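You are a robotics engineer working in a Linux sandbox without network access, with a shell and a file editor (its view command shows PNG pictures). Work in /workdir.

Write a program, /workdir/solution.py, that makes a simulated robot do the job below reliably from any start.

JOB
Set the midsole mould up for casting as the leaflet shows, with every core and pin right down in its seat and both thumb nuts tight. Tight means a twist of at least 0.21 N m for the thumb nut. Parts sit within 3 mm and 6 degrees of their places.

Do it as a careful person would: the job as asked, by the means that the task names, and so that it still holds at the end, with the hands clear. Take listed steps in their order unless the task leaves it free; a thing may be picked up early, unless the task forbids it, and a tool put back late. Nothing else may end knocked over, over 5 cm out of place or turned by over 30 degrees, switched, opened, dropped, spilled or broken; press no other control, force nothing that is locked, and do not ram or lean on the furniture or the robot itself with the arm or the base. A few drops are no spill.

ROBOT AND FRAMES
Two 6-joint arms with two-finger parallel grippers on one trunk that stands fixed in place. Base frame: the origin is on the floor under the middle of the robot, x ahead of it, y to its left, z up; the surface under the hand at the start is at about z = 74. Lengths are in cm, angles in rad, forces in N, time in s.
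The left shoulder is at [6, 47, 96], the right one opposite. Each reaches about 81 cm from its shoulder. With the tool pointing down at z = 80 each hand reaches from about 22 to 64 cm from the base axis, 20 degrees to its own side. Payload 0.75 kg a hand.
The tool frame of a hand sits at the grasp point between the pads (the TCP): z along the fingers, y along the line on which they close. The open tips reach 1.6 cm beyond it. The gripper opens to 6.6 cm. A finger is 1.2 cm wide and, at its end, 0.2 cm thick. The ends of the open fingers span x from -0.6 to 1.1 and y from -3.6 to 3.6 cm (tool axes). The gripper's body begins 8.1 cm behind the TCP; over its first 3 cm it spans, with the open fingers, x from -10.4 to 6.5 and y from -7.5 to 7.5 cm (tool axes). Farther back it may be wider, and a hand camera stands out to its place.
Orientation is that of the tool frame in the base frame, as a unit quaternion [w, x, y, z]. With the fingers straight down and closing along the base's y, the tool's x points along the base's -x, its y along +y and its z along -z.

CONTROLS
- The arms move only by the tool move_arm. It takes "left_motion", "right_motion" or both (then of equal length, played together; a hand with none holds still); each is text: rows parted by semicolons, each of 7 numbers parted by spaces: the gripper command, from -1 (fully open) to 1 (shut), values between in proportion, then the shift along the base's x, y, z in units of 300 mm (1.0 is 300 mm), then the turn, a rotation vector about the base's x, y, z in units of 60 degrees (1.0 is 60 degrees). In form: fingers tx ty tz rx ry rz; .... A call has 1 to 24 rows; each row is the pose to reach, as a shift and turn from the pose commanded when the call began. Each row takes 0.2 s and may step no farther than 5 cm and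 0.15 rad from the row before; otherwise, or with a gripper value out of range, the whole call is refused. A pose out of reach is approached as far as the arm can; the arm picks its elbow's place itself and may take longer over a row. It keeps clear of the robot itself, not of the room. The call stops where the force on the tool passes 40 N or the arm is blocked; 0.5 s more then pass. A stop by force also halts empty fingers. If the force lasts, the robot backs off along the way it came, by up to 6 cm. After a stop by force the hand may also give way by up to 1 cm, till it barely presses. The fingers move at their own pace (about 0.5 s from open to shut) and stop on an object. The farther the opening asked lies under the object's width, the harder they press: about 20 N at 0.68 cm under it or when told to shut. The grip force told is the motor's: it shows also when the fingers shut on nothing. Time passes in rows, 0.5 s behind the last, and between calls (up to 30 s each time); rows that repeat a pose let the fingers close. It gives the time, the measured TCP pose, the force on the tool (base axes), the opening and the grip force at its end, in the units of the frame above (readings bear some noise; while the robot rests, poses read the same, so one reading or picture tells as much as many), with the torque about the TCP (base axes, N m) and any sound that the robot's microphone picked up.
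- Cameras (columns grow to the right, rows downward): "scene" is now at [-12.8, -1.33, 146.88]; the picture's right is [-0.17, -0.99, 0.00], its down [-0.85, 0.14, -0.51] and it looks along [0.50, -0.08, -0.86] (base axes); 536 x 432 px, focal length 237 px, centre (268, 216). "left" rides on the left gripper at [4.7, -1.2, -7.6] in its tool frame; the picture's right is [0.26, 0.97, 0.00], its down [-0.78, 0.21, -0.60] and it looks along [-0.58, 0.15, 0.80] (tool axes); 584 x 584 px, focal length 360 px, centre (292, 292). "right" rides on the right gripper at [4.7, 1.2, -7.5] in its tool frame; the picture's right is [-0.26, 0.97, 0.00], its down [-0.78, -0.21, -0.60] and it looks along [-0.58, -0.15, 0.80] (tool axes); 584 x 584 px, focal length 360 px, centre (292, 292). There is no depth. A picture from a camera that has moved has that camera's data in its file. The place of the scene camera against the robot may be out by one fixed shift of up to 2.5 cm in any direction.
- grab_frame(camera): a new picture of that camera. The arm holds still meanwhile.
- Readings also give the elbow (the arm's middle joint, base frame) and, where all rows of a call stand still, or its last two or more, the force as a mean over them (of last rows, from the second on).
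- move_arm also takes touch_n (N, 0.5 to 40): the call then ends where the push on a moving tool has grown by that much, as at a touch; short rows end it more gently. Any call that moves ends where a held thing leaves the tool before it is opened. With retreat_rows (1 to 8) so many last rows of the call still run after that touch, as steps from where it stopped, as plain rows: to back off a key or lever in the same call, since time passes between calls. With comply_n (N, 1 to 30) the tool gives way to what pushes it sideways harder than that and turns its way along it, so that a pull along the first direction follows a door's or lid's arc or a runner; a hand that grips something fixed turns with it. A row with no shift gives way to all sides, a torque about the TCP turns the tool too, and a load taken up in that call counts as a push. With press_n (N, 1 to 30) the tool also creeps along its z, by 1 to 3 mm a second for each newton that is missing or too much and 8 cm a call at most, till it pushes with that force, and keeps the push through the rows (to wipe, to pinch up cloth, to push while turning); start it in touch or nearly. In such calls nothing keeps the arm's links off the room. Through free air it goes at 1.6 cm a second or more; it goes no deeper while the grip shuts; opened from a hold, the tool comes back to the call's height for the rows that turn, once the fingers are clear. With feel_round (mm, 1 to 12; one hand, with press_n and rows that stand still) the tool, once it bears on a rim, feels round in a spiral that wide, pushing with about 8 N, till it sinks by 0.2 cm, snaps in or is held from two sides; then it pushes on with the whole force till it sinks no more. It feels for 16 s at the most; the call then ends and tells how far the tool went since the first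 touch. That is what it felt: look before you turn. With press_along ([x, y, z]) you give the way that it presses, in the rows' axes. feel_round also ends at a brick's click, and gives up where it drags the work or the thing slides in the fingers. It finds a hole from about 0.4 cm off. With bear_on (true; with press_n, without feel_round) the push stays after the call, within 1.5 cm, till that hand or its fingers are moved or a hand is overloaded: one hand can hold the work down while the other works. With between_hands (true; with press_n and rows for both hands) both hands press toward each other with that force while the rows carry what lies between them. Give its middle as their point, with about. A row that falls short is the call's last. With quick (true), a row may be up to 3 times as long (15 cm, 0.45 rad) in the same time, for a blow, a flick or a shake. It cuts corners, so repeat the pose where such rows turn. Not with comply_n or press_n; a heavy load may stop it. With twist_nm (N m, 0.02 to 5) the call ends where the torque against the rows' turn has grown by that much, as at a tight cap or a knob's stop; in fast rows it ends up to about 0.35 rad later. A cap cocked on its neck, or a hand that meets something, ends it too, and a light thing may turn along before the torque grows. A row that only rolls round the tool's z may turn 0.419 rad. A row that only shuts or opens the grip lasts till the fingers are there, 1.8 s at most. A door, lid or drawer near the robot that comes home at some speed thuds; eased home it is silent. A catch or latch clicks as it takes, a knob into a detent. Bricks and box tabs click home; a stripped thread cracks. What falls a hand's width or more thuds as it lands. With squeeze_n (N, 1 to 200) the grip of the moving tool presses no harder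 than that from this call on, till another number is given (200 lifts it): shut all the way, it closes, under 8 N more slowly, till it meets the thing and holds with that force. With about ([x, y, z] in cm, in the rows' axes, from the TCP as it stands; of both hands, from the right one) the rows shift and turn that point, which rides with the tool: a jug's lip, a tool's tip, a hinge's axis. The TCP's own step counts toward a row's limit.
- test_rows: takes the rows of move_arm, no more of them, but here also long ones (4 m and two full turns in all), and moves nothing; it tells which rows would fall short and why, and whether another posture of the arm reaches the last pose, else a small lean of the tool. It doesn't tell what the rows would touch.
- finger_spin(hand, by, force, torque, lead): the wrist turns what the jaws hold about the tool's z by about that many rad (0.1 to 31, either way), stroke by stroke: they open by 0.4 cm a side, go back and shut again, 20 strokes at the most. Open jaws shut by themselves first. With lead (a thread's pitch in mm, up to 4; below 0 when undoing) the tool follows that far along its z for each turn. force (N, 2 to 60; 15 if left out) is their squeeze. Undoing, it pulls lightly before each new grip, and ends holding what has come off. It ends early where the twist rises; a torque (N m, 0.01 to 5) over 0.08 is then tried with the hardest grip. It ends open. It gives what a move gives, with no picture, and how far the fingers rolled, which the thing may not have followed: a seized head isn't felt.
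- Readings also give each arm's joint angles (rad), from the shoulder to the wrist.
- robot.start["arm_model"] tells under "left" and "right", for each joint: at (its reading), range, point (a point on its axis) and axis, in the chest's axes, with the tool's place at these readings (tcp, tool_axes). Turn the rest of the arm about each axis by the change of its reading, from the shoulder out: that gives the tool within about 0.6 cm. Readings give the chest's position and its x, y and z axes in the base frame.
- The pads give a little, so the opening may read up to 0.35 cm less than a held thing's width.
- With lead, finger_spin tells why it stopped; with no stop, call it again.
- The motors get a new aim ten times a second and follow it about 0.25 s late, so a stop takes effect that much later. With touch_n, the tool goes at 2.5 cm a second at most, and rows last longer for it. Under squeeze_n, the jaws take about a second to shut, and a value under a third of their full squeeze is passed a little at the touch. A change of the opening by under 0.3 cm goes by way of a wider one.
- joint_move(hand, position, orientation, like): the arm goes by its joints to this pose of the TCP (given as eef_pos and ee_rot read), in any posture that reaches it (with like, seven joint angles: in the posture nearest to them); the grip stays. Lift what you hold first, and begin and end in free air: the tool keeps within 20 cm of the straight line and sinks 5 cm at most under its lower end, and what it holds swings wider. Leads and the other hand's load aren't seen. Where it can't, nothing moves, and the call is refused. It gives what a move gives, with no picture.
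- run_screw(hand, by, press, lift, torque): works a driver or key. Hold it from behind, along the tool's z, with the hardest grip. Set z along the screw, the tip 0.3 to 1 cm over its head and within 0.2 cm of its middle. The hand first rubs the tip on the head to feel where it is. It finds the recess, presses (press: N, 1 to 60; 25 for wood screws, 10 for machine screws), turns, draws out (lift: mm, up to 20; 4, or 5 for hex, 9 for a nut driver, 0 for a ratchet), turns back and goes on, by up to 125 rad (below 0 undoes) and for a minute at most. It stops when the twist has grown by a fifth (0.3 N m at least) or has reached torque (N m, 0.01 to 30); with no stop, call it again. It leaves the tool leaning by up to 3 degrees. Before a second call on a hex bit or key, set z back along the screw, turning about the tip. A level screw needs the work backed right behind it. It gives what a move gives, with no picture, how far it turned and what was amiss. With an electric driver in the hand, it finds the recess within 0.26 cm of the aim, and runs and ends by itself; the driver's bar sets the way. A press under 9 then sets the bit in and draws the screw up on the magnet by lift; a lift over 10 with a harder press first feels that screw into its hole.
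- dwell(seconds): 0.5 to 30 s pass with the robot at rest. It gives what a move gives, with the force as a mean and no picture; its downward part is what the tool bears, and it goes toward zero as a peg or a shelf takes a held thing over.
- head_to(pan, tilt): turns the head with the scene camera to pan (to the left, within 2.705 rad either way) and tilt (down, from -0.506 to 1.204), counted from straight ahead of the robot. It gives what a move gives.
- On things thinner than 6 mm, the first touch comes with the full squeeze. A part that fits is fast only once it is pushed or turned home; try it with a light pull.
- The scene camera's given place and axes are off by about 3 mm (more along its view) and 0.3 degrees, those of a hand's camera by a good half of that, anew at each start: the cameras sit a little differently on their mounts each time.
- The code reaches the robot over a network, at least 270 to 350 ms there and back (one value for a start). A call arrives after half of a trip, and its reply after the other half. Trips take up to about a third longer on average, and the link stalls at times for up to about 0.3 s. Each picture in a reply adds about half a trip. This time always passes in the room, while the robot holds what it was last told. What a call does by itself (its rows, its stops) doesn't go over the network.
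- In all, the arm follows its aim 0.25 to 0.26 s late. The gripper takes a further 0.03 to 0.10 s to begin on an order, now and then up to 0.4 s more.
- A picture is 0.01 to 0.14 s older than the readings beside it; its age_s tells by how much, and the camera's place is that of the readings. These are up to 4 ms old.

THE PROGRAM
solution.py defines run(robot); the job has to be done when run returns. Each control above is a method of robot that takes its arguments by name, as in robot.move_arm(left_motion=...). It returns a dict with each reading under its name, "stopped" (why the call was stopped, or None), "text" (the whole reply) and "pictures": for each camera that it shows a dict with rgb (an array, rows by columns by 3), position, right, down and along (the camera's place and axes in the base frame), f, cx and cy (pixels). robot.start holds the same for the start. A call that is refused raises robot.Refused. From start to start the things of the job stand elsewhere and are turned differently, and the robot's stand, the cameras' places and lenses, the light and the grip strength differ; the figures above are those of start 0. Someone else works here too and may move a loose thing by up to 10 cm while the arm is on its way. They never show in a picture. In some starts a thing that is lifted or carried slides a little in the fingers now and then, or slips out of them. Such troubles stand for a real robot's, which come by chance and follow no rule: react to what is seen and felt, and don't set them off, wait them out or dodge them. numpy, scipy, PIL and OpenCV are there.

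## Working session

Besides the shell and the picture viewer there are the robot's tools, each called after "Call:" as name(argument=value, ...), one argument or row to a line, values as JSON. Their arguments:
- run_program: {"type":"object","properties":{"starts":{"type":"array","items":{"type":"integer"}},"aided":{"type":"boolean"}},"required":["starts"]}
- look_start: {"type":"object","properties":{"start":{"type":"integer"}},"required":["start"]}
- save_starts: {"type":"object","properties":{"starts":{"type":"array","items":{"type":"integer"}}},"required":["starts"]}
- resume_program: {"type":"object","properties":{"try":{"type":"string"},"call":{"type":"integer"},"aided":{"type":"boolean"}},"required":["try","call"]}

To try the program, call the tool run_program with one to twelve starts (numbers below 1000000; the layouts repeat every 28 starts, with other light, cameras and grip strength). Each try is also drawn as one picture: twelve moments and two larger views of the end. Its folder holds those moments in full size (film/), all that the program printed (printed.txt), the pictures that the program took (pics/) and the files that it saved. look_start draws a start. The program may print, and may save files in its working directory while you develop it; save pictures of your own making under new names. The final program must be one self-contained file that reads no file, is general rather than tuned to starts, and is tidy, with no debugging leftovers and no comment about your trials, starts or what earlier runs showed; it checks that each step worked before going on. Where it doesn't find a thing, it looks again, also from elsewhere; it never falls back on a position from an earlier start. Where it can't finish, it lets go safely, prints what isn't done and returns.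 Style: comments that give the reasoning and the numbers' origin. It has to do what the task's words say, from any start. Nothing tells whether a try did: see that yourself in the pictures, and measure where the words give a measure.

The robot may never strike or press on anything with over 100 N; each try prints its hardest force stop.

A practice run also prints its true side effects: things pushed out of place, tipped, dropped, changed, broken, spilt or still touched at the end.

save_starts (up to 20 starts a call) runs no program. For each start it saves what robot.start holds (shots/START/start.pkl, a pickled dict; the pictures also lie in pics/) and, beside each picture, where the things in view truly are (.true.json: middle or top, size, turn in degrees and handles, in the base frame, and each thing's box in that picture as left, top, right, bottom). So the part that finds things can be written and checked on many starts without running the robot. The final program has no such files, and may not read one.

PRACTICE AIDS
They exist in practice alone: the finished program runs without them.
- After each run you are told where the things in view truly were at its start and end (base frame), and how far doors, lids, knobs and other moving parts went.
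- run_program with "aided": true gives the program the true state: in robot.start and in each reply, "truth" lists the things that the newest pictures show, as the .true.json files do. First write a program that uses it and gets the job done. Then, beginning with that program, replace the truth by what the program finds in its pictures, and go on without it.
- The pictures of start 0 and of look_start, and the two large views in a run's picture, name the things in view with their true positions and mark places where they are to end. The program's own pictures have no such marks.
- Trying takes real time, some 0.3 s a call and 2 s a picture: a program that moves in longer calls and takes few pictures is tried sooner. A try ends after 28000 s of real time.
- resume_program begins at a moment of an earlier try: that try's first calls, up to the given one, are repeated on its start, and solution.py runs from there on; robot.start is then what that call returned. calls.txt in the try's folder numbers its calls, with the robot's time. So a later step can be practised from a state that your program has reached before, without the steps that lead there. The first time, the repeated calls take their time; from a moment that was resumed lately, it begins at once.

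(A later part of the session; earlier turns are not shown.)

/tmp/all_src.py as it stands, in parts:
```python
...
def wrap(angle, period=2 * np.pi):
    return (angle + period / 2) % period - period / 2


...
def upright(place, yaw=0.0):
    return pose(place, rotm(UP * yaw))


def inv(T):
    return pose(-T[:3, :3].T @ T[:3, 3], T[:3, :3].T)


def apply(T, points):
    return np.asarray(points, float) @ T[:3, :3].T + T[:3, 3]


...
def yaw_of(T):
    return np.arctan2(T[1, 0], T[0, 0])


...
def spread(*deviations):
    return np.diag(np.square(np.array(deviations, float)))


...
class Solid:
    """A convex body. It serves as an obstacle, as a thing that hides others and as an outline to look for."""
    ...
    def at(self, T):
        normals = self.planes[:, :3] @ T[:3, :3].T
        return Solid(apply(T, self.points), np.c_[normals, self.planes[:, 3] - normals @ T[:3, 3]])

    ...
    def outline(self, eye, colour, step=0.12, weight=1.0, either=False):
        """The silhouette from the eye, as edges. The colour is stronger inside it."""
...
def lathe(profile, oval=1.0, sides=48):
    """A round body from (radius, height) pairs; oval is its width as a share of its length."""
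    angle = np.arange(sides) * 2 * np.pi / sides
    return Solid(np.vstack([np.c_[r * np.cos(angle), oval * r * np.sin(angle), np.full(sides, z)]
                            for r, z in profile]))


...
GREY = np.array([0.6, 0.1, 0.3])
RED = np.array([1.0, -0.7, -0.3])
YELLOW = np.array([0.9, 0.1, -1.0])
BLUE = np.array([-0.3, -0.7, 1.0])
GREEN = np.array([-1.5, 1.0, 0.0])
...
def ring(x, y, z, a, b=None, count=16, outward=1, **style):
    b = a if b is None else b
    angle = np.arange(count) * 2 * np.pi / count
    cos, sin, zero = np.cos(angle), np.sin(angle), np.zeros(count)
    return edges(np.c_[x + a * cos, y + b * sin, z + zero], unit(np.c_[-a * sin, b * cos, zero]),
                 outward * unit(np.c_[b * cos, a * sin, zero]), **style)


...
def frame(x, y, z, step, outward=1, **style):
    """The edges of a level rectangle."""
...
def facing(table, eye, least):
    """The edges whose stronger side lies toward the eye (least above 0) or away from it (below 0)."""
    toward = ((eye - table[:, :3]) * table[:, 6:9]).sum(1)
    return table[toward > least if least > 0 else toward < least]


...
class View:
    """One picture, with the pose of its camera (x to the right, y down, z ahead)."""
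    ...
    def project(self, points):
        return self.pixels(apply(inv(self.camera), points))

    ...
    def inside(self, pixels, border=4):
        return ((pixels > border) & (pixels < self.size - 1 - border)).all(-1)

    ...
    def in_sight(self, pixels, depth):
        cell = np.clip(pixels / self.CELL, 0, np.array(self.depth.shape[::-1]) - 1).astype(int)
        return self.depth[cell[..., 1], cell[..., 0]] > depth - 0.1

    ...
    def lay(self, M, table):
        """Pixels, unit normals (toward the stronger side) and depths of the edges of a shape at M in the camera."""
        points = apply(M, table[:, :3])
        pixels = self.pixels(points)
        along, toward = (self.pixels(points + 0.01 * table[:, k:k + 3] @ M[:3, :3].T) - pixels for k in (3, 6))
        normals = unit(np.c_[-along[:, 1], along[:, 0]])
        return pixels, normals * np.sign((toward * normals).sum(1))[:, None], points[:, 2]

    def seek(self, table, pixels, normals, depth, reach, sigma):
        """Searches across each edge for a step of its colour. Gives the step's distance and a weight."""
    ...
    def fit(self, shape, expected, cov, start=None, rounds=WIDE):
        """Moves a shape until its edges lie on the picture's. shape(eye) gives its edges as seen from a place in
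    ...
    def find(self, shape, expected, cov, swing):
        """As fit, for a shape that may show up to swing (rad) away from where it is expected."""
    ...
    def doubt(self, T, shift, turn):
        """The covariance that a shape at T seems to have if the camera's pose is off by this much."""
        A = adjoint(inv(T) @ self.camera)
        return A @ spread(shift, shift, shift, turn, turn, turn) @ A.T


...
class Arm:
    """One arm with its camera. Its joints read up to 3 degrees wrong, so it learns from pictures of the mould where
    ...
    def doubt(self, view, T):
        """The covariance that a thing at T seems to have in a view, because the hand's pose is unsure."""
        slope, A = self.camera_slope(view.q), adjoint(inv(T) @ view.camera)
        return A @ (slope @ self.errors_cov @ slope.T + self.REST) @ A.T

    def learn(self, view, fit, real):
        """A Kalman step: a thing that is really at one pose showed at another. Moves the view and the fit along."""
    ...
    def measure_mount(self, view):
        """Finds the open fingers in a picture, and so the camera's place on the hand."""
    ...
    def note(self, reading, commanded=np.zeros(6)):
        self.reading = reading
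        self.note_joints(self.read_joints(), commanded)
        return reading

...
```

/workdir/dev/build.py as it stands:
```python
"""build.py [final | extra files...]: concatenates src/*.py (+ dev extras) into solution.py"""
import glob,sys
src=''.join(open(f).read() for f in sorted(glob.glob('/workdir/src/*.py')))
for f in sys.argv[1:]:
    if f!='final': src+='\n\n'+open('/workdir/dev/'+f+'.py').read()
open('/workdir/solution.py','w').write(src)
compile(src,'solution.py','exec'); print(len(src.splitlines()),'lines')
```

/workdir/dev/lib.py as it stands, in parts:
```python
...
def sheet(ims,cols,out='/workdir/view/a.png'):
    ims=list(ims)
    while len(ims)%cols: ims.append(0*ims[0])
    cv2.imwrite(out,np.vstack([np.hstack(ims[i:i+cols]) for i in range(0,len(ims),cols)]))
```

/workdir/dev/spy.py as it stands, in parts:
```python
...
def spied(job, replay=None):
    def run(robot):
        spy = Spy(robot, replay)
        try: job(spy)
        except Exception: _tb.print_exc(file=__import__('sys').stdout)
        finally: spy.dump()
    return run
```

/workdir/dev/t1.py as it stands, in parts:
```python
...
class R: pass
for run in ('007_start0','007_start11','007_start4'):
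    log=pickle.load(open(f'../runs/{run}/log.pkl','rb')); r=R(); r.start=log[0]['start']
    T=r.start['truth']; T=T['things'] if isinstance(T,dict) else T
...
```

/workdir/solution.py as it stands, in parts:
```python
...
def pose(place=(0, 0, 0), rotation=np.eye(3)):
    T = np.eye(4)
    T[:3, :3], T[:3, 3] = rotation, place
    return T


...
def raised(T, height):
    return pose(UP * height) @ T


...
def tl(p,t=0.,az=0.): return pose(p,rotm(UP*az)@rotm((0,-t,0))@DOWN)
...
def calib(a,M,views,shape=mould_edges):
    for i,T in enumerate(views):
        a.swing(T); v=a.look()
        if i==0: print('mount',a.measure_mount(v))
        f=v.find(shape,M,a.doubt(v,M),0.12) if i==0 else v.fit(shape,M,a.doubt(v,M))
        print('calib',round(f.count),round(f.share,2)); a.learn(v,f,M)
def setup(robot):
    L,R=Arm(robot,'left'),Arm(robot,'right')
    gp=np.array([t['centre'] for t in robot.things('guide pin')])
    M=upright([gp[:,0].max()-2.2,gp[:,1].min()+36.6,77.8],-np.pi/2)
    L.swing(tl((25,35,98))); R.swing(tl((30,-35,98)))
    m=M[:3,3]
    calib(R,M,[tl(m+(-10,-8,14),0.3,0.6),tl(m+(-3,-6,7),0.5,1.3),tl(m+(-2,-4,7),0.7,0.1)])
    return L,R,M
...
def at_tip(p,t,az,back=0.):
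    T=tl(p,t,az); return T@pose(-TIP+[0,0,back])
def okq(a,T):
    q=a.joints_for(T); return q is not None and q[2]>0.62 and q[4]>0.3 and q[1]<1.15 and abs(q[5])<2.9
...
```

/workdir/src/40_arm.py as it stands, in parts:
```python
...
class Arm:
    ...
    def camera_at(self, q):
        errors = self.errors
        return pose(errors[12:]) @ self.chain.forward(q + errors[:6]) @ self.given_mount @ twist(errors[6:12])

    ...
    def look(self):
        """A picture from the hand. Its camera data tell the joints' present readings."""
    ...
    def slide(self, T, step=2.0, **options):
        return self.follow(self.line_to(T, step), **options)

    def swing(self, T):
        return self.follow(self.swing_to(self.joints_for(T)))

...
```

Call:
run_program(
  starts=[0],
  aided=true,
)

```text
start 0: the program ran to its end; ended at 177 s after 106 calls; force stops 0; side effects: none; picture: runs/011_start0/film.png
truly, at the start (base frame, cm): core pin middle [46.8, -28.4, 76.0], turned -90.0 degrees; core pin middle [46.8, -32.2, 76.0], turned -90.0 degrees; core pin middle [51.2, -32.2, 76.0], turned -90.0 degrees; core pin middle [46.8, -36.0, 76.0], turned -90.0 degrees; core pin middle [51.2, -36.0, 76.0], turned -90.0 degrees; sprue bush middle [40.3, -30.7, 75.1], turned -110.0 degrees; guide pin middle [51.2, -39.8, 77.0], turned -90.0 degrees; guide pin middle [46.8, -43.6, 77.0], turned -90.0 degrees; guide pin middle [51.2, -43.6, 77.0], turned -90.0 degrees; heel core middle [32.1, -17.2, 75.1], turned -75.0 degrees; ball core middle [29.8, -25.6, 75.1], turned 146.0 degrees; arch core middle [33.1, -33.8, 74.6], turned -19.0 degrees; cover plate middle [34.4, 0.7, 75.6], turned -92.0 degrees; thumb nut middle [42.1, 20.4, 74.7],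 turned 68.0 degrees; thumb nut middle [54.2, 16.9, 74.7], turned 123.0 degrees
truly, at the end (base frame, cm): core pin middle [46.8, -32.2, 76.0], turned -90.0 degrees; core pin middle [51.2, -32.2, 76.0], turned -90.0 degrees; core pin middle [46.8, -36.0, 76.0], turned -90.0 degrees; core pin middle [51.2, -36.0, 76.0], turned -90.0 degrees; sprue bush middle [40.3, -30.7, 75.1], turned -110.0 degrees; guide pin middle [51.2, -39.8, 77.0], turned -90.0 degrees; guide pin middle [46.7, -43.7, 77.0], turned -75.0 degrees; guide pin middle [51.2, -43.6, 77.0], turned -90.0 degrees; heel core middle [32.1, -17.2, 75.1], turned -75.0 degrees; ball core middle [29.8, -25.6, 75.1], turned 146.0 degrees; arch core middle [33.1, -33.8, 74.6], turned -19.0 degrees; cover plate middle [34.4, 0.7, 75.6], turned -92.0 degrees; thumb nut middle [42.1, 20.4, 74.7], turned 68.0 degrees; thumb nut middle [54.2, 16.9, 74.7], turned 123.0 degrees; leaflet middle [72.7, -9.8, 87.3], turned -84.0 degrees
mount True
calib 310 1.0
calib 312 1.0
calib 203 0.95
depth 1.0 x 0.3 top in tool [-0.05  0.1  -0.08] -> [-0.17  0.06 -0.19] w 0.0 0.0 15.9 F [ 1.3 -0.3  2.2] ([46.8, -43.6, 77.0], -90.0, 0)
depth 1.0 x 0.0 top in tool [-0.1  -0.01  0.5 ] -> [-0.12  0.05  0.31] w 0.0 0.0 15.7 F [ 1.  -0.9  1.9] ([46.8, -43.6, 77.0], -90.0, 0)
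depth 1.0 x 0.6 top in tool [0.81 0.11 0.32] -> [0.84 0.12 0.33] w 1.05 1.05 20.2 F [1.9 1.  6. ] ([46.7, -43.7, 77.0], -80.0, 0)
depth 1.0 x -0.3 top in tool [-0.33 -0.01  0.4 ] -> [-0.46 -0.04  0.26] w 0.0 0.0 15.7 F [-0.4  0.2  1.6] ([46.7, -43.7, 77.0], -79.0, 0)
depth 1.0 x 0.9 top in tool [ 0.91 -0.01  0.29] -> [0.86 0.04 0.27] w 1.05 1.05 20.1 F [-0.6 -0.7  2.8] ([46.7, -43.6, 77.0], -79.0, 1)
depth 1.0 x -0.6 top in tool [-0.75 -0.05  0.27] -> [-0.9  -0.04  0.15] w 0.0 0.0 15.8 F [-2.3 -0.8  1.1] ([46.7, -43.6, 77.0], -79.0, 0)
depth 1.0 x 1.2 top in tool [ 1.31 -0.11  0.54] -> [ 1.34 -0.02  0.47] w 1.05 1.05 20.6 F [1.4 0.1 6.3] ([46.7, -43.6, 77.0], -79.0, 1)
depth 1.0 x 1.5 top in tool [ 1.63 -0.08  0.62] -> [ 1.59 -0.05  0.55] w 1.05 1.05 19.6 F [-1.8 -0.9  2.3] ([46.7, -43.5, 77.0], -79.0, 1)
depth 2.2 x 0.3 top in tool [ 0.12 -0.01 -0.7 ] -> [ 0.11  0.04 -0.71] w 0.94 0.94 19.5 F [1.8 1.  6.4] ([46.7, -43.6, 77.0], -79.0, 0)
depth 2.2 x 0.0 top in tool [ 0.02  0.14 -0.68] -> [ 0.12  0.15 -0.73] w 0.9 0.9 19.9 F [1.9 0.7 6.3] ([46.8, -43.7, 77.0], -79.0, 2)
depth 2.2 x 0.6 top in tool [ 0.64  0.06 -0.73] -> [ 0.58  0.07 -0.78] w 1.05 1.05 20.0 F [0.  0.3 6.6] ([46.7, -43.6, 77.0], -79.0, 0)
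depth 2.2 x -0.3 top in tool [-0.42 -0.05 -0.75] -> [-0.6   0.04 -0.99] w 0.0 0.0 15.9 F [-0.7  0.   1.5] ([46.9, -43.6, 77.0], -75.0, 4)
depth 2.2 x 0.9 top in tool [ 0.93  0.08 -0.72] -> [ 0.9   0.1  -0.83] w 1.05 1.05 20.1 F [1.7 0.3 4. ] ([46.7, -43.7, 77.0], -75.0, 0)
depth 2.2 x -0.6 top in tool [-0.72 -0.05 -0.63] -> [-0.82 -0.09 -0.78] w 0.0 0.0 15.2 F [ 1.3 -0.1  2.3] ([46.7, -43.7, 77.0], -75.0, 0)
depth 2.2 x 1.2 top in tool [ 1.39  0.13 -0.58] -> [ 1.39  0.13 -0.61] w 1.05 1.05 19.8 F [ 0.7 -0.6  5.5] ([46.7, -43.7, 77.0], -75.0, 0)
depth 2.2 x 1.5 top in tool [ 1.56  0.11 -0.62] -> [ 1.61  0.13 -0.66] w 1.05 1.05 20.0 F [2.  0.4 7.7] ([46.7, -43.7, 77.0], -75.0, 0)
```

```bash
cd /workdir
cat > dev/x4.py <<'EOF'
def job(robot):
    L,R,M=setup(robot); m=M[:3,3]; st=robot.log[0]['out']['truth']; st=st['things'] if isinstance(st,dict) else st
    def around(a,c,tag):
        sy=a.chain.shoulder; az0=np.arctan2(c[1]-sy[1],c[0]-sy[0]); n=0
        for t,daz in [(0.0,0),(0.6,0.9),(0.6,-0.9),(0.3,0),(0.3,1),(0.8,0),(0.6,0)]:
            T=at_tip(np.r_[c[:2],79.2]+0,t,az0+daz); T=pose(T[:3,0]*[1,1,0]*-1.5)@T
            if not okq(a,T) or not okq(a,raised(T,6)) or n>2: continue
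            n+=1; a.swing(raised(T,6)); a.slide(T,hold=2); a.look(); robot.log[-1]['tag']=(tag,list(c),a.camera_at(a.q),a.tool); a.slide(raised(T,6))
    for t in st:
        if t['name'] in('heel core','ball core','arch core','sprue bush'): around(R,np.array(t['centre']),t['name'])
    R.swing(tl((30,-35,98)))
    calib(L,M,[tl(m+(-10,8,14),0.3,-0.6),tl(m+(-3,9,7),0.5,-1.3),tl(m+(-2,7,7),0.7,-0.1)])
    for t in st:
        if t['name']=='thumb nut': around(L,np.array(t['centre']),t['name'])
run=spied(job)
EOF
python3 dev/build.py spy x0 x4
```

```text
825 lines
```

Call:
run_program(
  starts=[0],
  aided=true,
)

```text
start 0: the program ran to its end; ended at 193 s after 93 calls; force stops 0; side effects: none; picture: runs/012_start0/film.png
truly, at the start (base frame, cm): core pin middle [46.8, -28.4, 76.0], turned -90.0 degrees; core pin middle [46.8, -32.2, 76.0], turned -90.0 degrees; core pin middle [51.2, -32.2, 76.0], turned -90.0 degrees; core pin middle [46.8, -36.0, 76.0], turned -90.0 degrees; core pin middle [51.2, -36.0, 76.0], turned -90.0 degrees; sprue bush middle [40.3, -30.7, 75.1], turned -110.0 degrees; guide pin middle [51.2, -39.8, 77.0], turned -90.0 degrees; guide pin middle [46.8, -43.6, 77.0], turned -90.0 degrees; guide pin middle [51.2, -43.6, 77.0], turned -90.0 degrees; heel core middle [32.1, -17.2, 75.1], turned -75.0 degrees; ball core middle [29.8, -25.6, 75.1], turned 146.0 degrees; arch core middle [33.1, -33.8, 74.6], turned -19.0 degrees; cover plate middle [34.4, 0.7, 75.6], turned -92.0 degrees; thumb nut middle [42.1, 20.4, 74.7], turned 68.0 degrees; thumb nut middle [54.2, 16.9, 74.7], turned 123.0 degrees
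truly, at the end (base frame, cm): core pin middle [46.8, -28.4, 76.0], turned -90.0 degrees; core pin middle [51.2, -28.4, 76.0], turned -90.0 degrees; core pin middle [46.8, -32.2, 76.0], turned -90.0 degrees; core pin middle [51.2, -32.2, 76.0], turned -90.0 degrees; core pin middle [46.8, -36.0, 76.0], turned -90.0 degrees; core pin middle [51.2, -36.0, 76.0], turned -90.0 degrees; sprue bush middle [40.3, -30.7, 75.1], turned -110.0 degrees; guide pin middle [51.2, -39.8, 77.0], turned -90.0 degrees; guide pin middle [46.8, -43.6, 77.0], turned -90.0 degrees; guide pin middle [51.2, -43.6, 77.0], turned -90.0 degrees; heel core middle [32.1, -17.2, 75.1], turned -75.0 degrees; ball core middle [29.8, -25.6, 75.1], turned 146.0 degrees; arch core middle [33.1, -33.8, 74.6], turned -19.0 degrees; cover plate middle [34.4, 0.7, 75.6], turned -92.0 degrees; thumb nut middle [42.1, 20.4, 74.7], turned 68.0 degrees; thumb nut middle [54.2, 16.9, 74.7], turned 123.0 degrees
mount True
calib 310 1.0
calib 318 1.0
calib 187 0.94
mount True
calib 303 0.97
calib 356 0.98
calib 183 0.94
```

```bash
cd /workdir/dev && cat >> lib.py <<'EOF'
def load(run):
    return pickle.load(open(sorted(glob.glob('/workdir/runs/'+run+'*'))[0]+'/log.pkl','rb'))
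def view_of(e,camera=None):
    k,p=next(iter(e['out']['pictures'].items())); v=View(dict(p,rgb=cv2.imdecode(e['jpg'][k],1)))
    if camera is not None: v.camera=camera
    return v
def zoom(v,p,half=2.4,size=300,gamma=0.7,marks=()):
    c=v.project(np.array(p,float)); r=half*v.f/apply(inv(v.camera),p)[2]; s=size/(2*r)
    A=np.array([[-s,0,size/2+s*c[0]],[0,-s,size/2+s*c[1]]])
    im=cv2.warpAffine(np.uint8(255*(np.clip(v.rgb[...,::-1],0,255)/255)**gamma),A,(size,size),flags=cv2.INTER_CUBIC)
    for P,col in marks:
        for u in v.project(P): cv2.circle(im,tuple(((A@np.r_[u,1])*4).astype(int)),4,col,-1,shift=2)
    return im
EOF
cat > t3.py <<'EOF'
from lib import *
ims=[]
for e in load('012'):
    if 'tag' in e:
        v=view_of(e,e['tag'][2]); ims.append(zoom(v,np.array(e['tag'][1])+[0.7,0,0],2.5,310)); print(e['tag'][:2])
sheet(ims,6)
EOF
python3 t3.py | uniq -c
```

```text
      3 ('sprue bush', [np.float64(40.3), np.float64(-30.7), np.float64(75.1)])
      3 ('heel core', [np.float64(32.1), np.float64(-17.2), np.float64(75.1)])
      3 ('ball core', [np.float64(29.8), np.float64(-25.6), np.float64(75.1)])
      3 ('arch core', [np.float64(33.1), np.float64(-33.8), np.float64(74.6)])
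      3 ('thumb nut', [np.float64(42.1), np.float64(20.4), np.float64(74.7)])
      3 ('thumb nut', [np.float64(54.2), np.float64(16.9), np.float64(74.7)])
```

View /workdir/view/a.png

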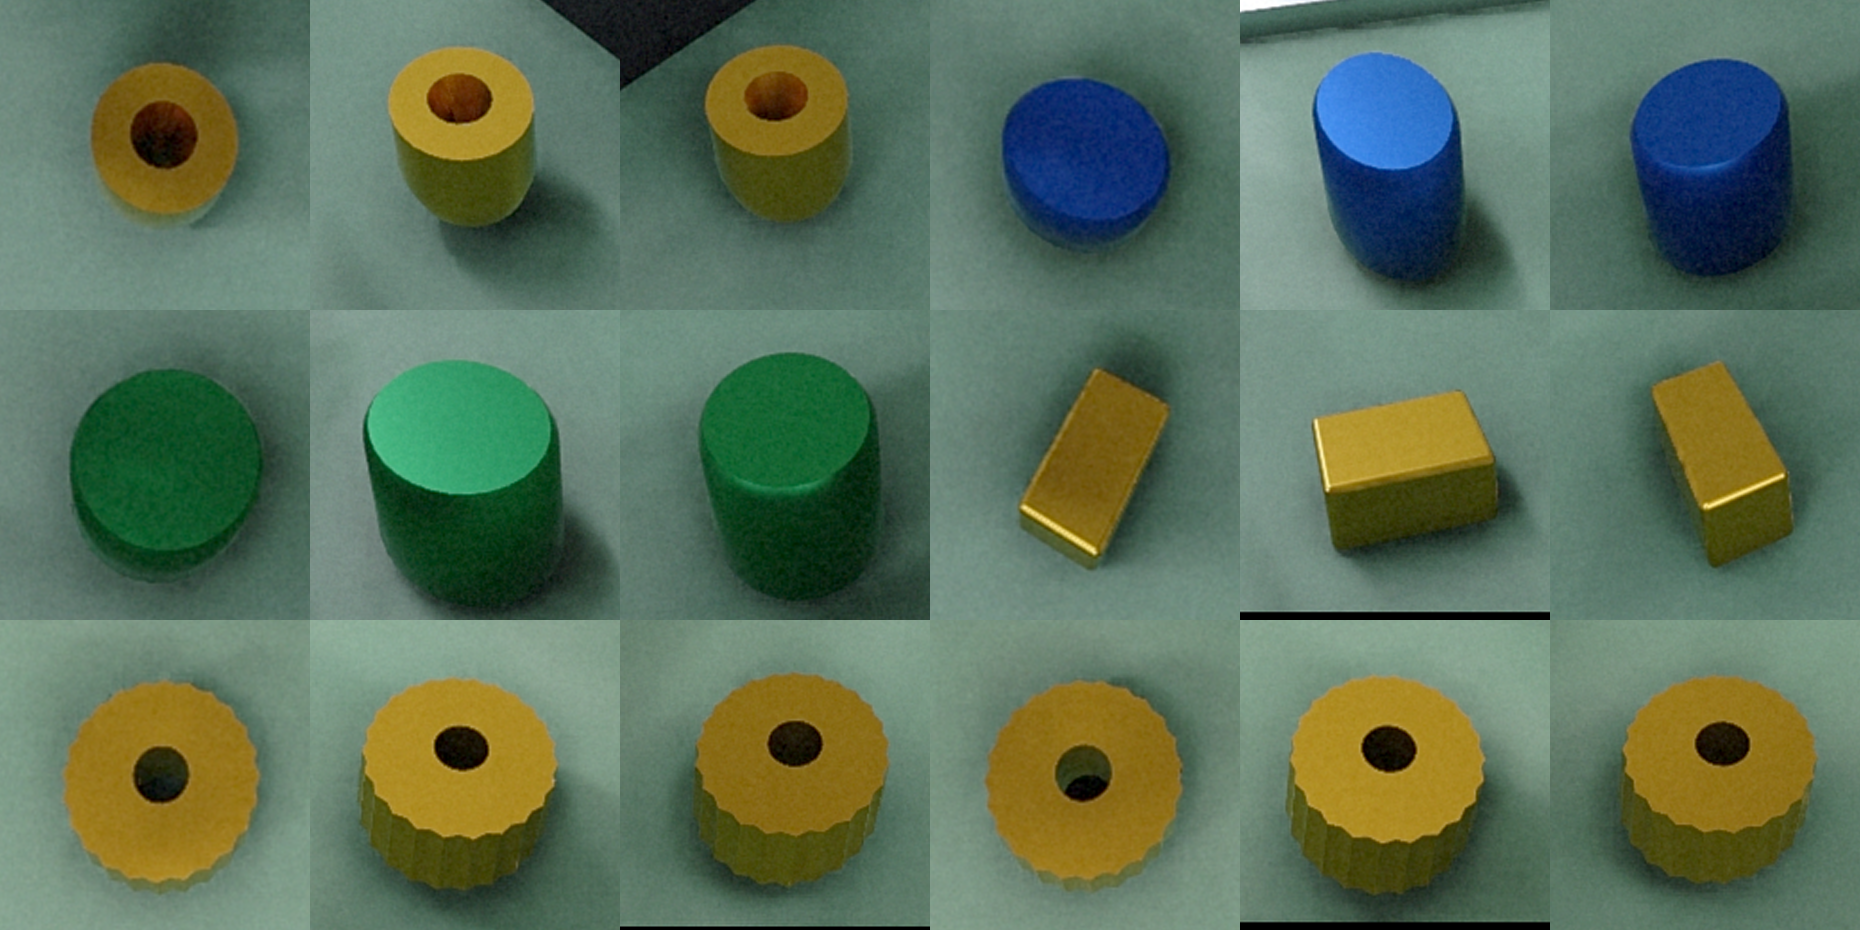

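```bash
cd /workdir/dev && cat > t4.py <<'EOF'
from lib import *
from scipy.optimize import minimize
log=load('012'); V={}
truth={tuple(t['centre']):t for t in log[0]['out']['truth']} if isinstance(log[0]['out']['truth'],list) else {tuple(t['centre']):t for t in log[0]['out']['truth']['things']}
for e in log:
    if 'tag' in e: V.setdefault(e['tag'][0],[]).append((view_of(e,e['tag'][2]),truth[tuple(e['tag'][1])]))
def oval(p,col):
    a,b,c,d,h,c0,d0=p
    ang=np.arange(48)*np.pi/24
    s=Solid(np.vstack([np.c_[(a-i)*np.cos(ang),(b-i)*np.sin(ang),0*ang+z] for i,z in((c0,0),(0,d0),(0,h-d),(c,h))]),np.zeros((1,4)))
    top=ring(0,0,h,a-c,b-c,48,-1,colour=np.ones(3)/2,weight=0.5,either=True)
    return lambda eye:np.vstack([s.outline(eye,col),facing(top,eye,-3)])
def bush(p):
    r,z0,h,rb=p; s=lathe([(r,z0),(r,h)]); top=ring(0,0,h,r,None,40,-1,colour=np.ones(3)/2,weight=0.5,either=True)
    return lambda eye:np.vstack([s.outline(eye,YELLOW),ring(0,0,h,rb,count=24),facing(top,eye,-3)])
def nut(p):
    r,z0,h,rb=p; s=lathe([(r,z0),(r,h)])
    return lambda eye:np.vstack([s.outline(eye,YELLOW),ring(0,0,h,rb,count=24)])
def arch(p):
    a,b,h,c=p; s=Solid([(i*(a-u),j*(b-v),z) for i in(-1,1) for j in(-1,1) for u,v,z in((c,c,0),(0,c,c),(c,0,c),(0,c,h-c),(c,0,h-c),(c,c,h))])
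    return lambda eye:s.outline(eye,YELLOW)
K={'heel core':(lambda p:oval(p,BLUE),[1.3,1.1,0.08,0.2,2.2,0.1,0.25],[2,3,5,6,0,1]),'ball core':(lambda p:oval(p,GREEN),[1.5,1.4,0.08,0.2,2.2,0.1,0.25],[2,3,5,6,0,1]),
   'sprue bush':(bush,[1.1,0.8,2.2,0.5],[0,1,3]),'thumb nut':(nut,[1.46,0,1.5,0.42],[0,1,3]),'arch core':(arch,[1.3,0.7,1.3,0.08],[0,1,3])}
ims=[]
for name,(mk,p0,free) in K.items():
    p0=np.array(p0,float); cov=spread(0.6,0.6,0.05,0.003,0.003,0.3); T0=[]
    for v,t in V[name]:
        E=upright((t['centre'][0]+(0.75 if 'nut' not in name else 1.2),t['centre'][1]-0.1,74),np.radians(t['yaw'])); T0.append(v.fit(mk(p0),E,cov,rounds=((30,3),)+View.WIDE).T)
    def cost(x):
        p=p0.copy(); p[free]=x; sh=mk(p); c=0
        for (v,t),T in zip(V[name],T0):
            T=T.copy(); T[2,3]=74; f=v.fit(sh,T,cov,rounds=View.NARROW[:2]); M=inv(v.camera)@f.T; tb=sh(inv(M)[:3,3]); px,n,d=v.lay(M,tb); o,w=v.seek(tb,px,n,d,4,1.0)
            c+=(w*np.log1p((o/0.7)**2)).sum()/w.sum()+0.01*((f.T[2,3]-74)/0.05)**2
        return c/len(T0)
    r=minimize(cost,p0[free],method='Nelder-Mead',options=dict(maxfev=120,initial_simplex=np.vstack([p0[free],p0[free]+0.04*np.eye(len(free))])))
    p=p0.copy(); p[free]=r.x; print(name,p,cost(p0[free]),r.fun)
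    for (v,t),T in zip(V[name],T0):
        T[2,3]=74; f=v.fit(mk(p),T,cov); print('   ',f.T[:3,3]-t['centre'],'yaw err %.1f'%np.degrees(wrap(yaw_of(f.T)-np.radians(t['yaw']),np.pi)),'share %.2f'%f.share, 'sd %.1f'%np.degrees(f.cov[5,5]**.5))
        ims.append(zoom(v,f.T[:3,3]+[0,0,1],2.3,250,marks=[(apply(f.T,mk(p)(apply(inv(f.T),v.camera[:3,3]))[::2,:3]),(0,0,255))]))
sheet(ims,6)
EOF
python3 t4.py
```

```text
heel core [1.268 1.093 0.093 0.234 2.2   0.069 0.301] 0.8447888777823404 0.4101113607210341
    [ 0.518 -0.022 -1.09 ] yaw err -1.1 share 0.94 sd 3.0
    [ 0.589 -0.016 -1.11 ] yaw err -1.3 share 0.89 sd 2.8
    [ 0.574 -0.109 -1.141] yaw err -2.5 share 0.99 sd 2.2
ball core [1.488 1.388 0.116 0.225 2.2   0.091 0.244] 0.5946956002137643 0.2711142904948816
    [ 0.61  -0.16  -1.094] yaw err 8.1 share 0.99 sd 3.6
    [ 0.609 -0.16  -1.054] yaw err 0.7 share 0.93 sd 3.5
    [ 0.567 -0.23  -1.108] yaw err 2.2 share 0.98 sd 4.2
sprue bush [1.105 0.914 2.2   0.499] 0.756300058563769 0.5195783311389359
    [ 0.723 -0.067 -1.106] yaw err 4.1 share 0.81 sd 4.5
    [ 0.751  0.067 -1.083] yaw err 2.1 share 0.81 sd 9.8
    [ 0.692 -0.175 -1.075] yaw err 7.6 share 0.80 sd 9.2
thumb nut [1.479 0.035 1.5   0.412] 1.0363957999389435 0.9355882544548676
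    [ 0.456 -0.046 -0.704] yaw err -3.9 share 0.77 sd 3.4
    [ 0.726  0.173 -0.698] yaw err 1.4 share 0.38 sd 9.2
    [ 0.445  0.002 -0.703] yaw err -2.4 share 0.72 sd 3.8
    [ 0.502  0.043 -0.702] yaw err -4.1 share 0.75 sd 3.7
    [ 0.695  0.169 -0.698] yaw err -0.5 share 0.35 sd 8.9
    [ 0.617 -0.278 -0.694] yaw err -10.9 share 0.37 sd 6.9
arch core [1.283 0.684 1.3   0.062] 0.34115074696677344 0.191574961311747
    [ 0.919 -0.212 -0.603] yaw err -0.2 share 0.80 sd 0.6
    [ 0.744 -0.117 -0.583] yaw err -0.1 share 1.00 sd 0.6
    [ 0.679 -0.244 -0.592] yaw err 0.4 share 0.93 sd 0.6
```

View /workdir/view/a.png

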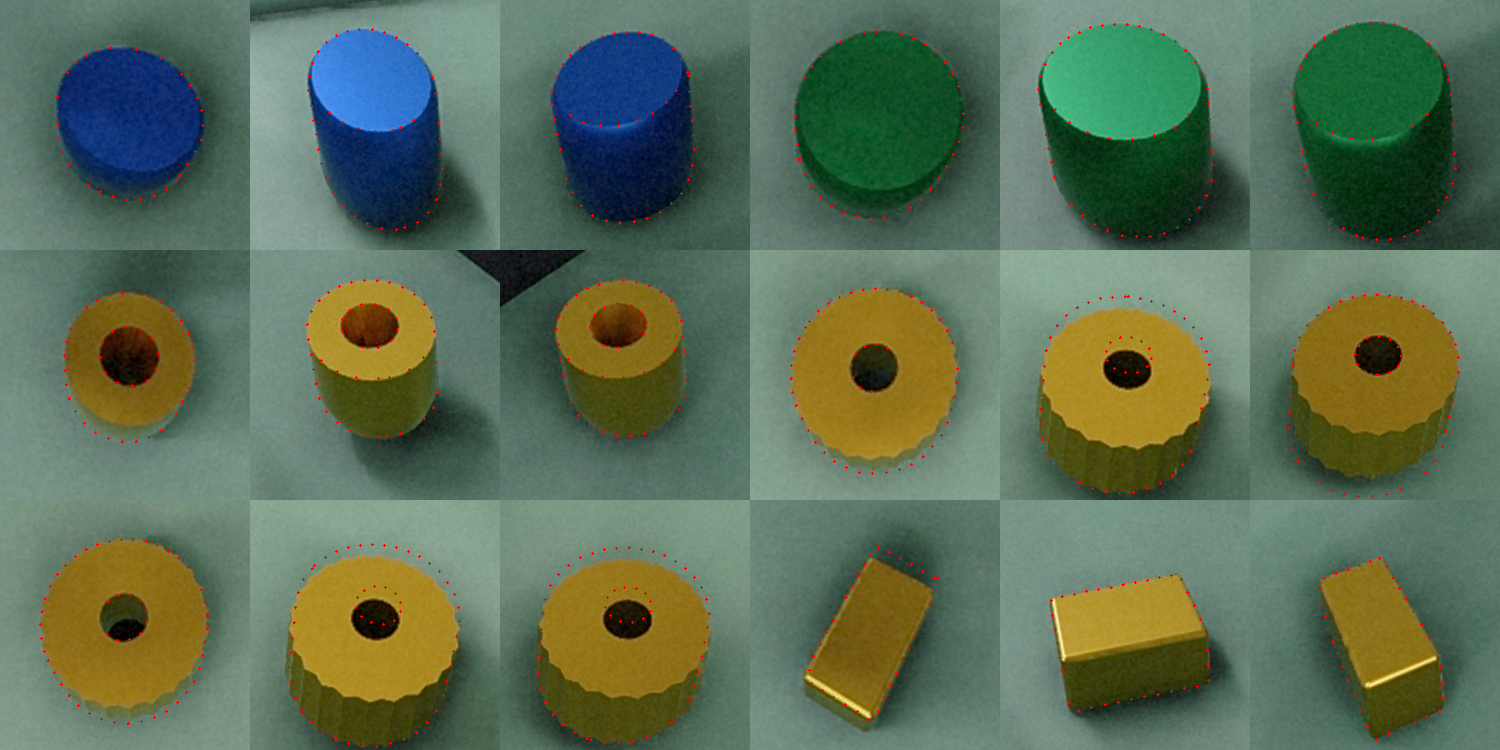

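```bash
cd /workdir/dev && sed -e "s/for name,(mk,p0,free) in K.items():/for name,(mk,p0,free) in [('thumb nut',(nut,[1.46,0.4,1.5,0.42],[0,1,3])),('thumb nut',(nut,[1.46,0.0,1.1,0.42],[0,1,2,3]))]:/" t4.py > t4b.py && python3 t4b.py && cp ../view/a.png ../view/b.png && cat > t5.py <<'EOF'
from lib import *
class R: pass
def old_views(run):
    log=pickle.load(open(f'../runs/{run}/log.pkl','rb')); r=R(); r.start=log[0]['start']
    T=r.start['truth']; T=T['things'] if isinstance(T,dict) else T
    gp=np.array([t['centre'] for t in T if t['name']=='guide pin'])
    M=upright([gp[:,0].max()-2.2,gp[:,1].min()+36.6,77.8],-np.pi/2)
    A={s:Arm(r,s) for s in ('left','right')}; out=[]
    for tags in (('mould',),('rack','plate','mould')):
      for e in log[1:]:
        if e['kind']!='pic' or e['tag'] not in tags: continue
        a=A[e['side']]; a.note(e['out']); r.grab_frame=lambda camera:{'pictures':{camera:e['pic']}}
        v=a.look()
        if len(tags)==1:
            if a.mount is a.given_mount: a.measure_mount(v); f=v.find(mould_edges,M,a.doubt(v,M),0.12)
            else: f=v.fit(mould_edges,M,a.doubt(v,M))
            a.learn(v,f,M)
        else: out.append((e['tag'],v,a,e['truth']))
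    return M,out,log
if __name__=='__main__':
    ims=[]
    for run in ('007_start0','007_start4'):
        M,out,_=old_views(run); K=M@pose((29,0,-1.4))
        tb=np.vstack([frame((-10,10),(-4,4),0,0.5,either=True),frame((-10,10),(-4,4),-2.4,0.5,either=True),ring(3.8,-2.2,0,0.64)])
        for tag,v,a,_ in out[:3]:
            Kf=v.fit(lambda eye:np.vstack([tb[:112],tb[-16:]]),K,spread(1,1,0.1,0.003,0.003,0.02),rounds=((30,3),)+View.WIDE).T; print((inv(M)@Kf)[:3,3])
            ims.append(zoom(v,Kf[:3,3],9,620,0.55,[(apply(Kf,tb[:,:3]),(0,255,255))]))
    sheet(ims,3)
EOF
python3 t5.py
```

```text
thumb nut [1.465 0.496 1.5   0.419] 0.8382098744883417 0.6454184049147753
    [ 0.459 -0.046 -0.7  ] yaw err -0.4 share 0.89 sd 6.4
    [ 1.156  0.298 -0.698] yaw err 2.3 share 0.22 sd 10.3
    [ 0.447 -0.008 -0.704] yaw err -4.0 share 1.00 sd 6.0
    [ 0.502  0.042 -0.697] yaw err -3.4 share 0.92 sd 5.9
    [ 1.046  0.389 -0.698] yaw err -0.7 share 0.21 sd 10.4
    [ 0.48   0.031 -0.683] yaw err 1.1 share 0.99 sd 6.5
thumb nut [ 1.528 -0.012  1.065  0.436] 1.4755648452465502 0.3575170820698272
    [ 0.586 -0.071 -0.709] yaw err -3.6 share 0.88 sd 2.9
    [ 0.794  0.185 -0.668] yaw err 8.1 share 0.96 sd 6.5
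    [ 0.545 -0.353 -0.668] yaw err -10.7 share 1.00 sd 5.7
    [ 0.641  0.028 -0.703] yaw err -2.6 share 0.91 sd 3.8
    [ 0.753  0.225 -0.689] yaw err -3.2 share 0.98 sd 5.7
    [ 0.621 -0.355 -0.671] yaw err -5.5 share 0.93 sd 6.0
[29.122  0.28  -1.416]
[28.876  0.256 -1.42 ]
[29.103  0.088 -1.445]
[29.244  0.005 -1.385]
[28.776  0.019 -1.398]
[29.24  -0.304 -1.385]
```

View /workdir/view/a.png

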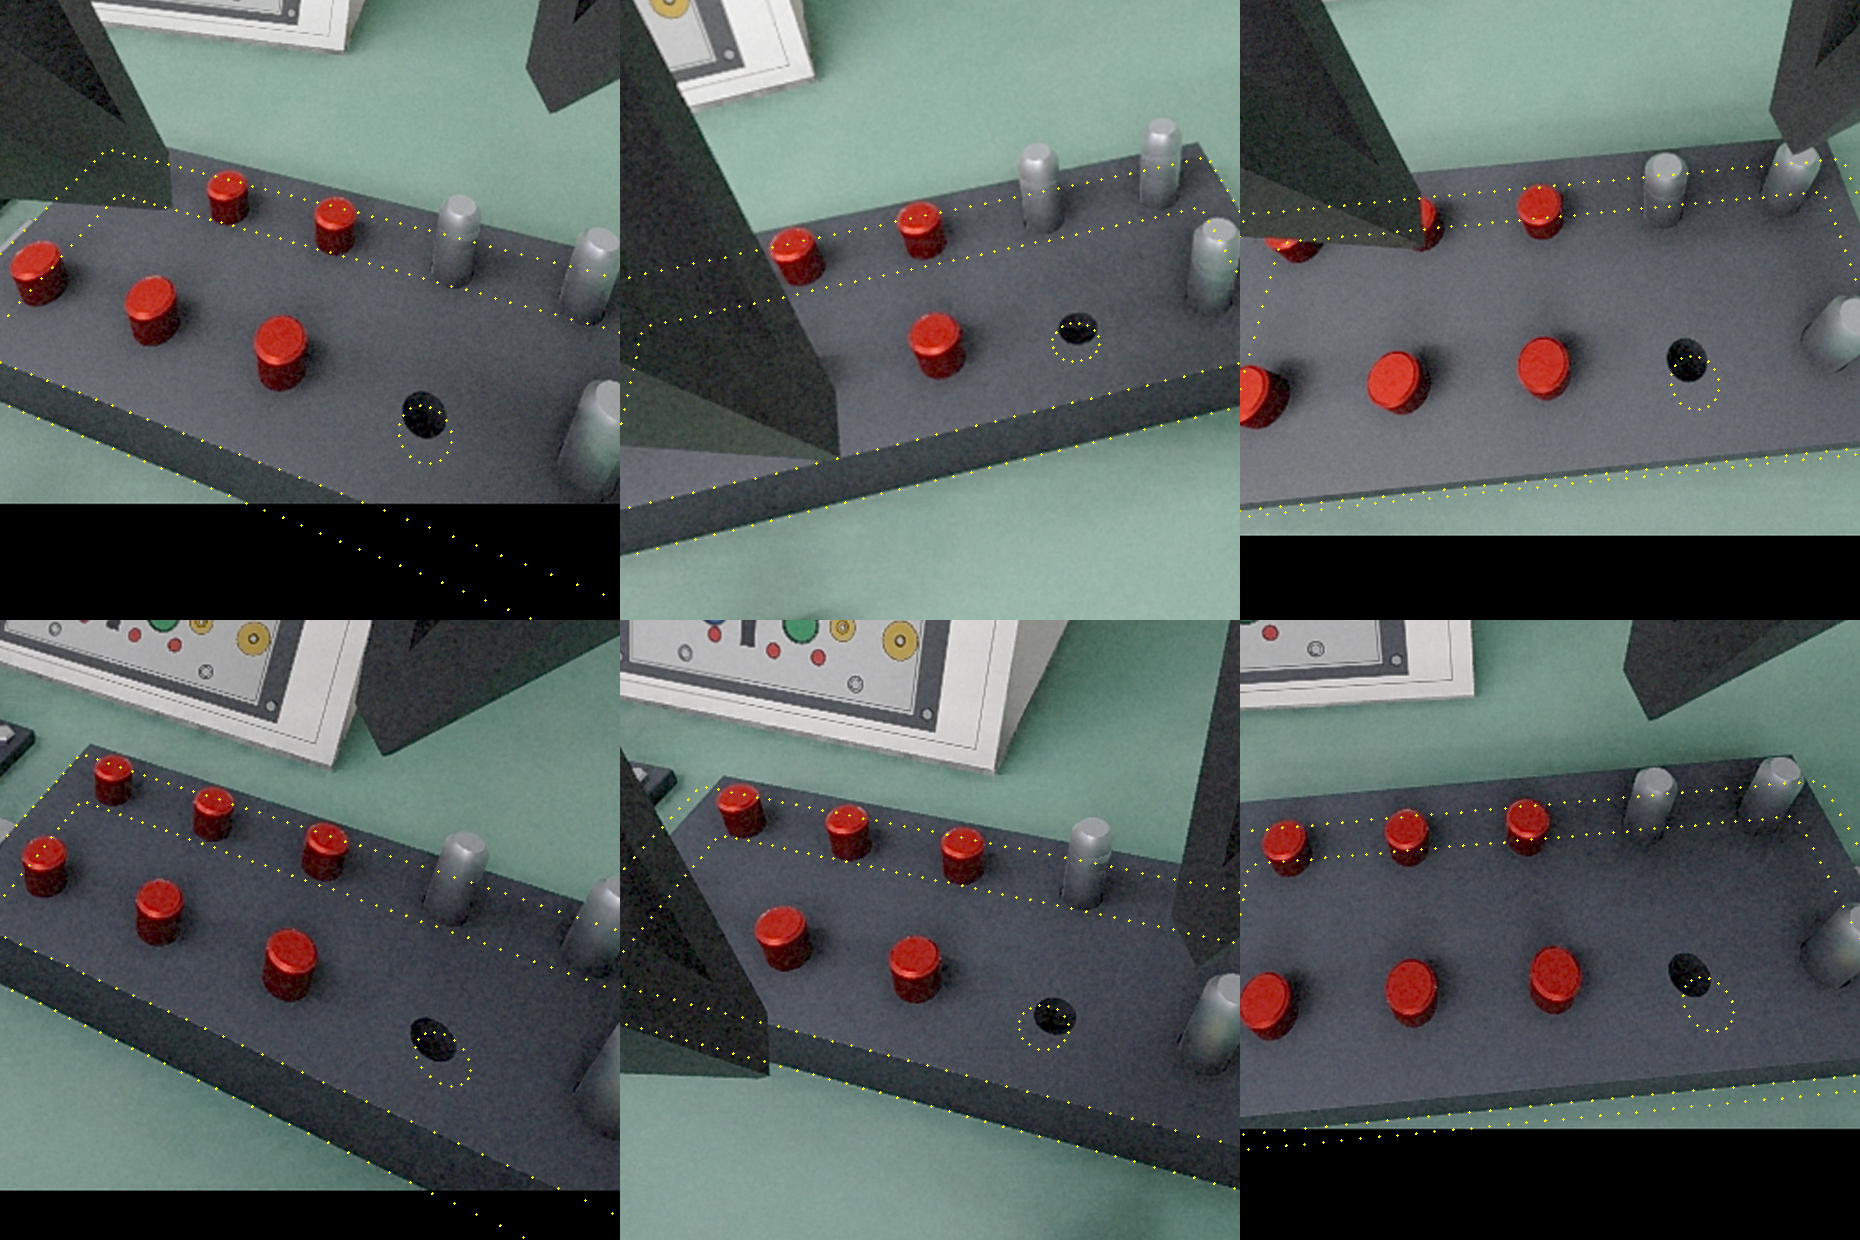

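```bash
cd /workdir/dev && cat > t6.py <<'EOF'
from t5 import *
from scipy.optimize import minimize
Z=np.zeros((1,4))
def lat(prof):
    ang=np.arange(32)*np.pi/16
    return Solid(np.vstack([np.c_[r*np.cos(ang),r*np.sin(ang),0*ang+z] for r,z in prof]),Z)
names='L W H rh hr h0 h1 hc gr gt gc gz'.split()
p0=np.array([10,4.5,2.4,0.5,0.65,0.05,1.3,0.08,0.6,0.4,0.5,2.8])
def parts(p):
    L,W,H,rh,hr,h0,h1,hc,gr,gt,gc,gz=p
    head=lat([(hr,h0),(hr,h1-hc),(hr-hc,h1)]); g=lat([(gr,0),(gr,gz-gc),(gt,gz)])
    heads=[head.at(pose((-7.6+3.8*k,y,0))) for k in range(3) for y in(-2.2,2.2)]; gs=[g.at(pose((x,y,0))) for x,y in((3.8,2.2),(7.6,2.2),(7.6,-2.2))]
    top=frame((-L,L),(-W,W),0,0.5); foot=frame((-L,L),(-W,W),-H,0.5); crease=frame((-L,L),(-W,W),0,0.5,-1,weight=0.5)
    def f(eye):
        return [np.vstack([facing(top,eye,-0.01),facing(foot,eye,2),facing(crease,eye,-2)]),ring(3.8,-2.2,0,rh),np.vstack([h.outline(eye,RED,0.2) for h in heads]),
                np.vstack([t[t[:,2]>0.5] for t in [h.outline(eye,GREY,0.2,either=True) for h in gs]]+[ring(*h.middle[:2],gz,gt,None,10,-1,either=True) for h in gs])]
    return f
V=[]
for run in ('007_start0','007_start4','007_start11'):
    M,out,_=old_views(run); K=M@pose((29,0.6,-1.4)); f=parts(p0)
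    for tag,v,a,_ in out[:7]:
        ft=v.find(lambda e:np.vstack(f(e)),K,spread(1,1,0.2,0.01,0.01,0.03),0.08); print((inv(M)@ft.T)[:3,3],'%.2f'%ft.share); V.append([v,ft.T])
p=p0.copy(); cov=spread(0.5,0.5,0.3,0.02,0.02,0.03)
for it in range(4):
    f=parts(p)
    for e in V: e[1]=e[0].fit(lambda e:np.vstack(f(e)),e[1],cov,rounds=View.WIDE[2:]).T
    for grp,free in ((0,[0,1,2]),(1,[3]),(2,[4,5,6,7]),(3,[8,9,10,11])):
        def cost(x):
            q=p.copy(); q[free]=x; f=parts(q); c=0;n=0
            for v,T in V[::2]:
                Mx=inv(v.camera)@T; tb=f(inv(Mx)[:3,3])[grp]; px,nn,d=v.lay(Mx,tb); ok=v.inside(px)&v.in_sight(px,d)
                if ok.sum()<3: continue
                o,w=v.seek(tb[ok],px[ok],nn[ok],d[ok],6,1.0); c+=(w*np.log1p((o/0.7)**2)).sum(); n+=w.sum()
            return c/n
        r=minimize(cost,p[free],method='Nelder-Mead',options=dict(maxfev=50,initial_simplex=np.vstack([p[free],p[free]+0.04*np.eye(len(free))]))); p[free]=r.x
    print(dict(zip(names,p.round(3).tolist())))
f=parts(p)
sheet([zoom(v,T[:3,3],9,600,0.55,[(apply(T,np.vstack(f(apply(inv(T),v.camera[:3,3])))[:,:3]),(0,255,255))]) for v,T in V[:3]],3)
EOF
timeout 550 python3 t6.py
```

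```text
[29.023  0.631 -1.319] 0.72
[29.087  0.811 -1.492] 0.73
[28.966  0.624 -1.461] 0.70
[29.019  0.628 -1.309] 0.74
[28.945  0.704 -1.479] 0.68
[29.059  0.887 -1.531] 0.69
[29.023  0.668 -1.368] 0.78
[28.995  0.414 -1.455] 0.73
[28.923  0.593 -1.636] 0.77
[29.019  0.436 -1.47 ] 0.74
[28.994  0.437 -1.471] 0.74
[29.038  0.684 -1.767] 0.75
[28.958  0.707 -1.651] 0.84
[29.042  0.393 -1.463] 0.72
[29.011  0.523 -1.445] 0.77
[29.033  0.512 -1.454] 0.78
[29.003  0.744 -1.709] 0.77
[29.067  0.51  -1.467] 0.73
[29.057  0.52  -1.492] 0.74
[29.045  0.511 -1.471] 0.73
[29.015  0.626 -1.572] 0.83
{'L': 9.815, 'W': 4.48, 'H': 2.386, 'rh': 0.548, 'hr': 0.63, 'h0': 0.027, 'h1': 1.331, 'hc': 0.101, 'gr': 0.603, 'gt': 0.397, 'gc': 0.505, 'gz': 2.81}
{'L': 9.82, 'W': 4.443, 'H': 2.322, 'rh': 0.546, 'hr': 0.629, 'h0': 0.023, 'h1': 1.336, 'hc': 0.104, 'gr': 0.611, 'gt': 0.395, 'gc': 0.471, 'gz': 2.827}
{'L': 9.811, 'W': 4.412, 'H': 2.364, 'rh': 0.546, 'hr': 0.626, 'h0': 0.021, 'h1': 1.346, 'hc': 0.111, 'gr': 0.609, 'gt': 0.398, 'gc': 0.344, 'gz': 2.825}
{'L': 9.81, 'W': 4.406, 'H': 2.37, 'rh': 0.546, 'hr': 0.624, 'h0': 0.01, 'h1': 1.356, 'hc': 0.119, 'gr': 0.604, 'gt': 0.4, 'gc': 0.342, 'gz': 2.825}
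```

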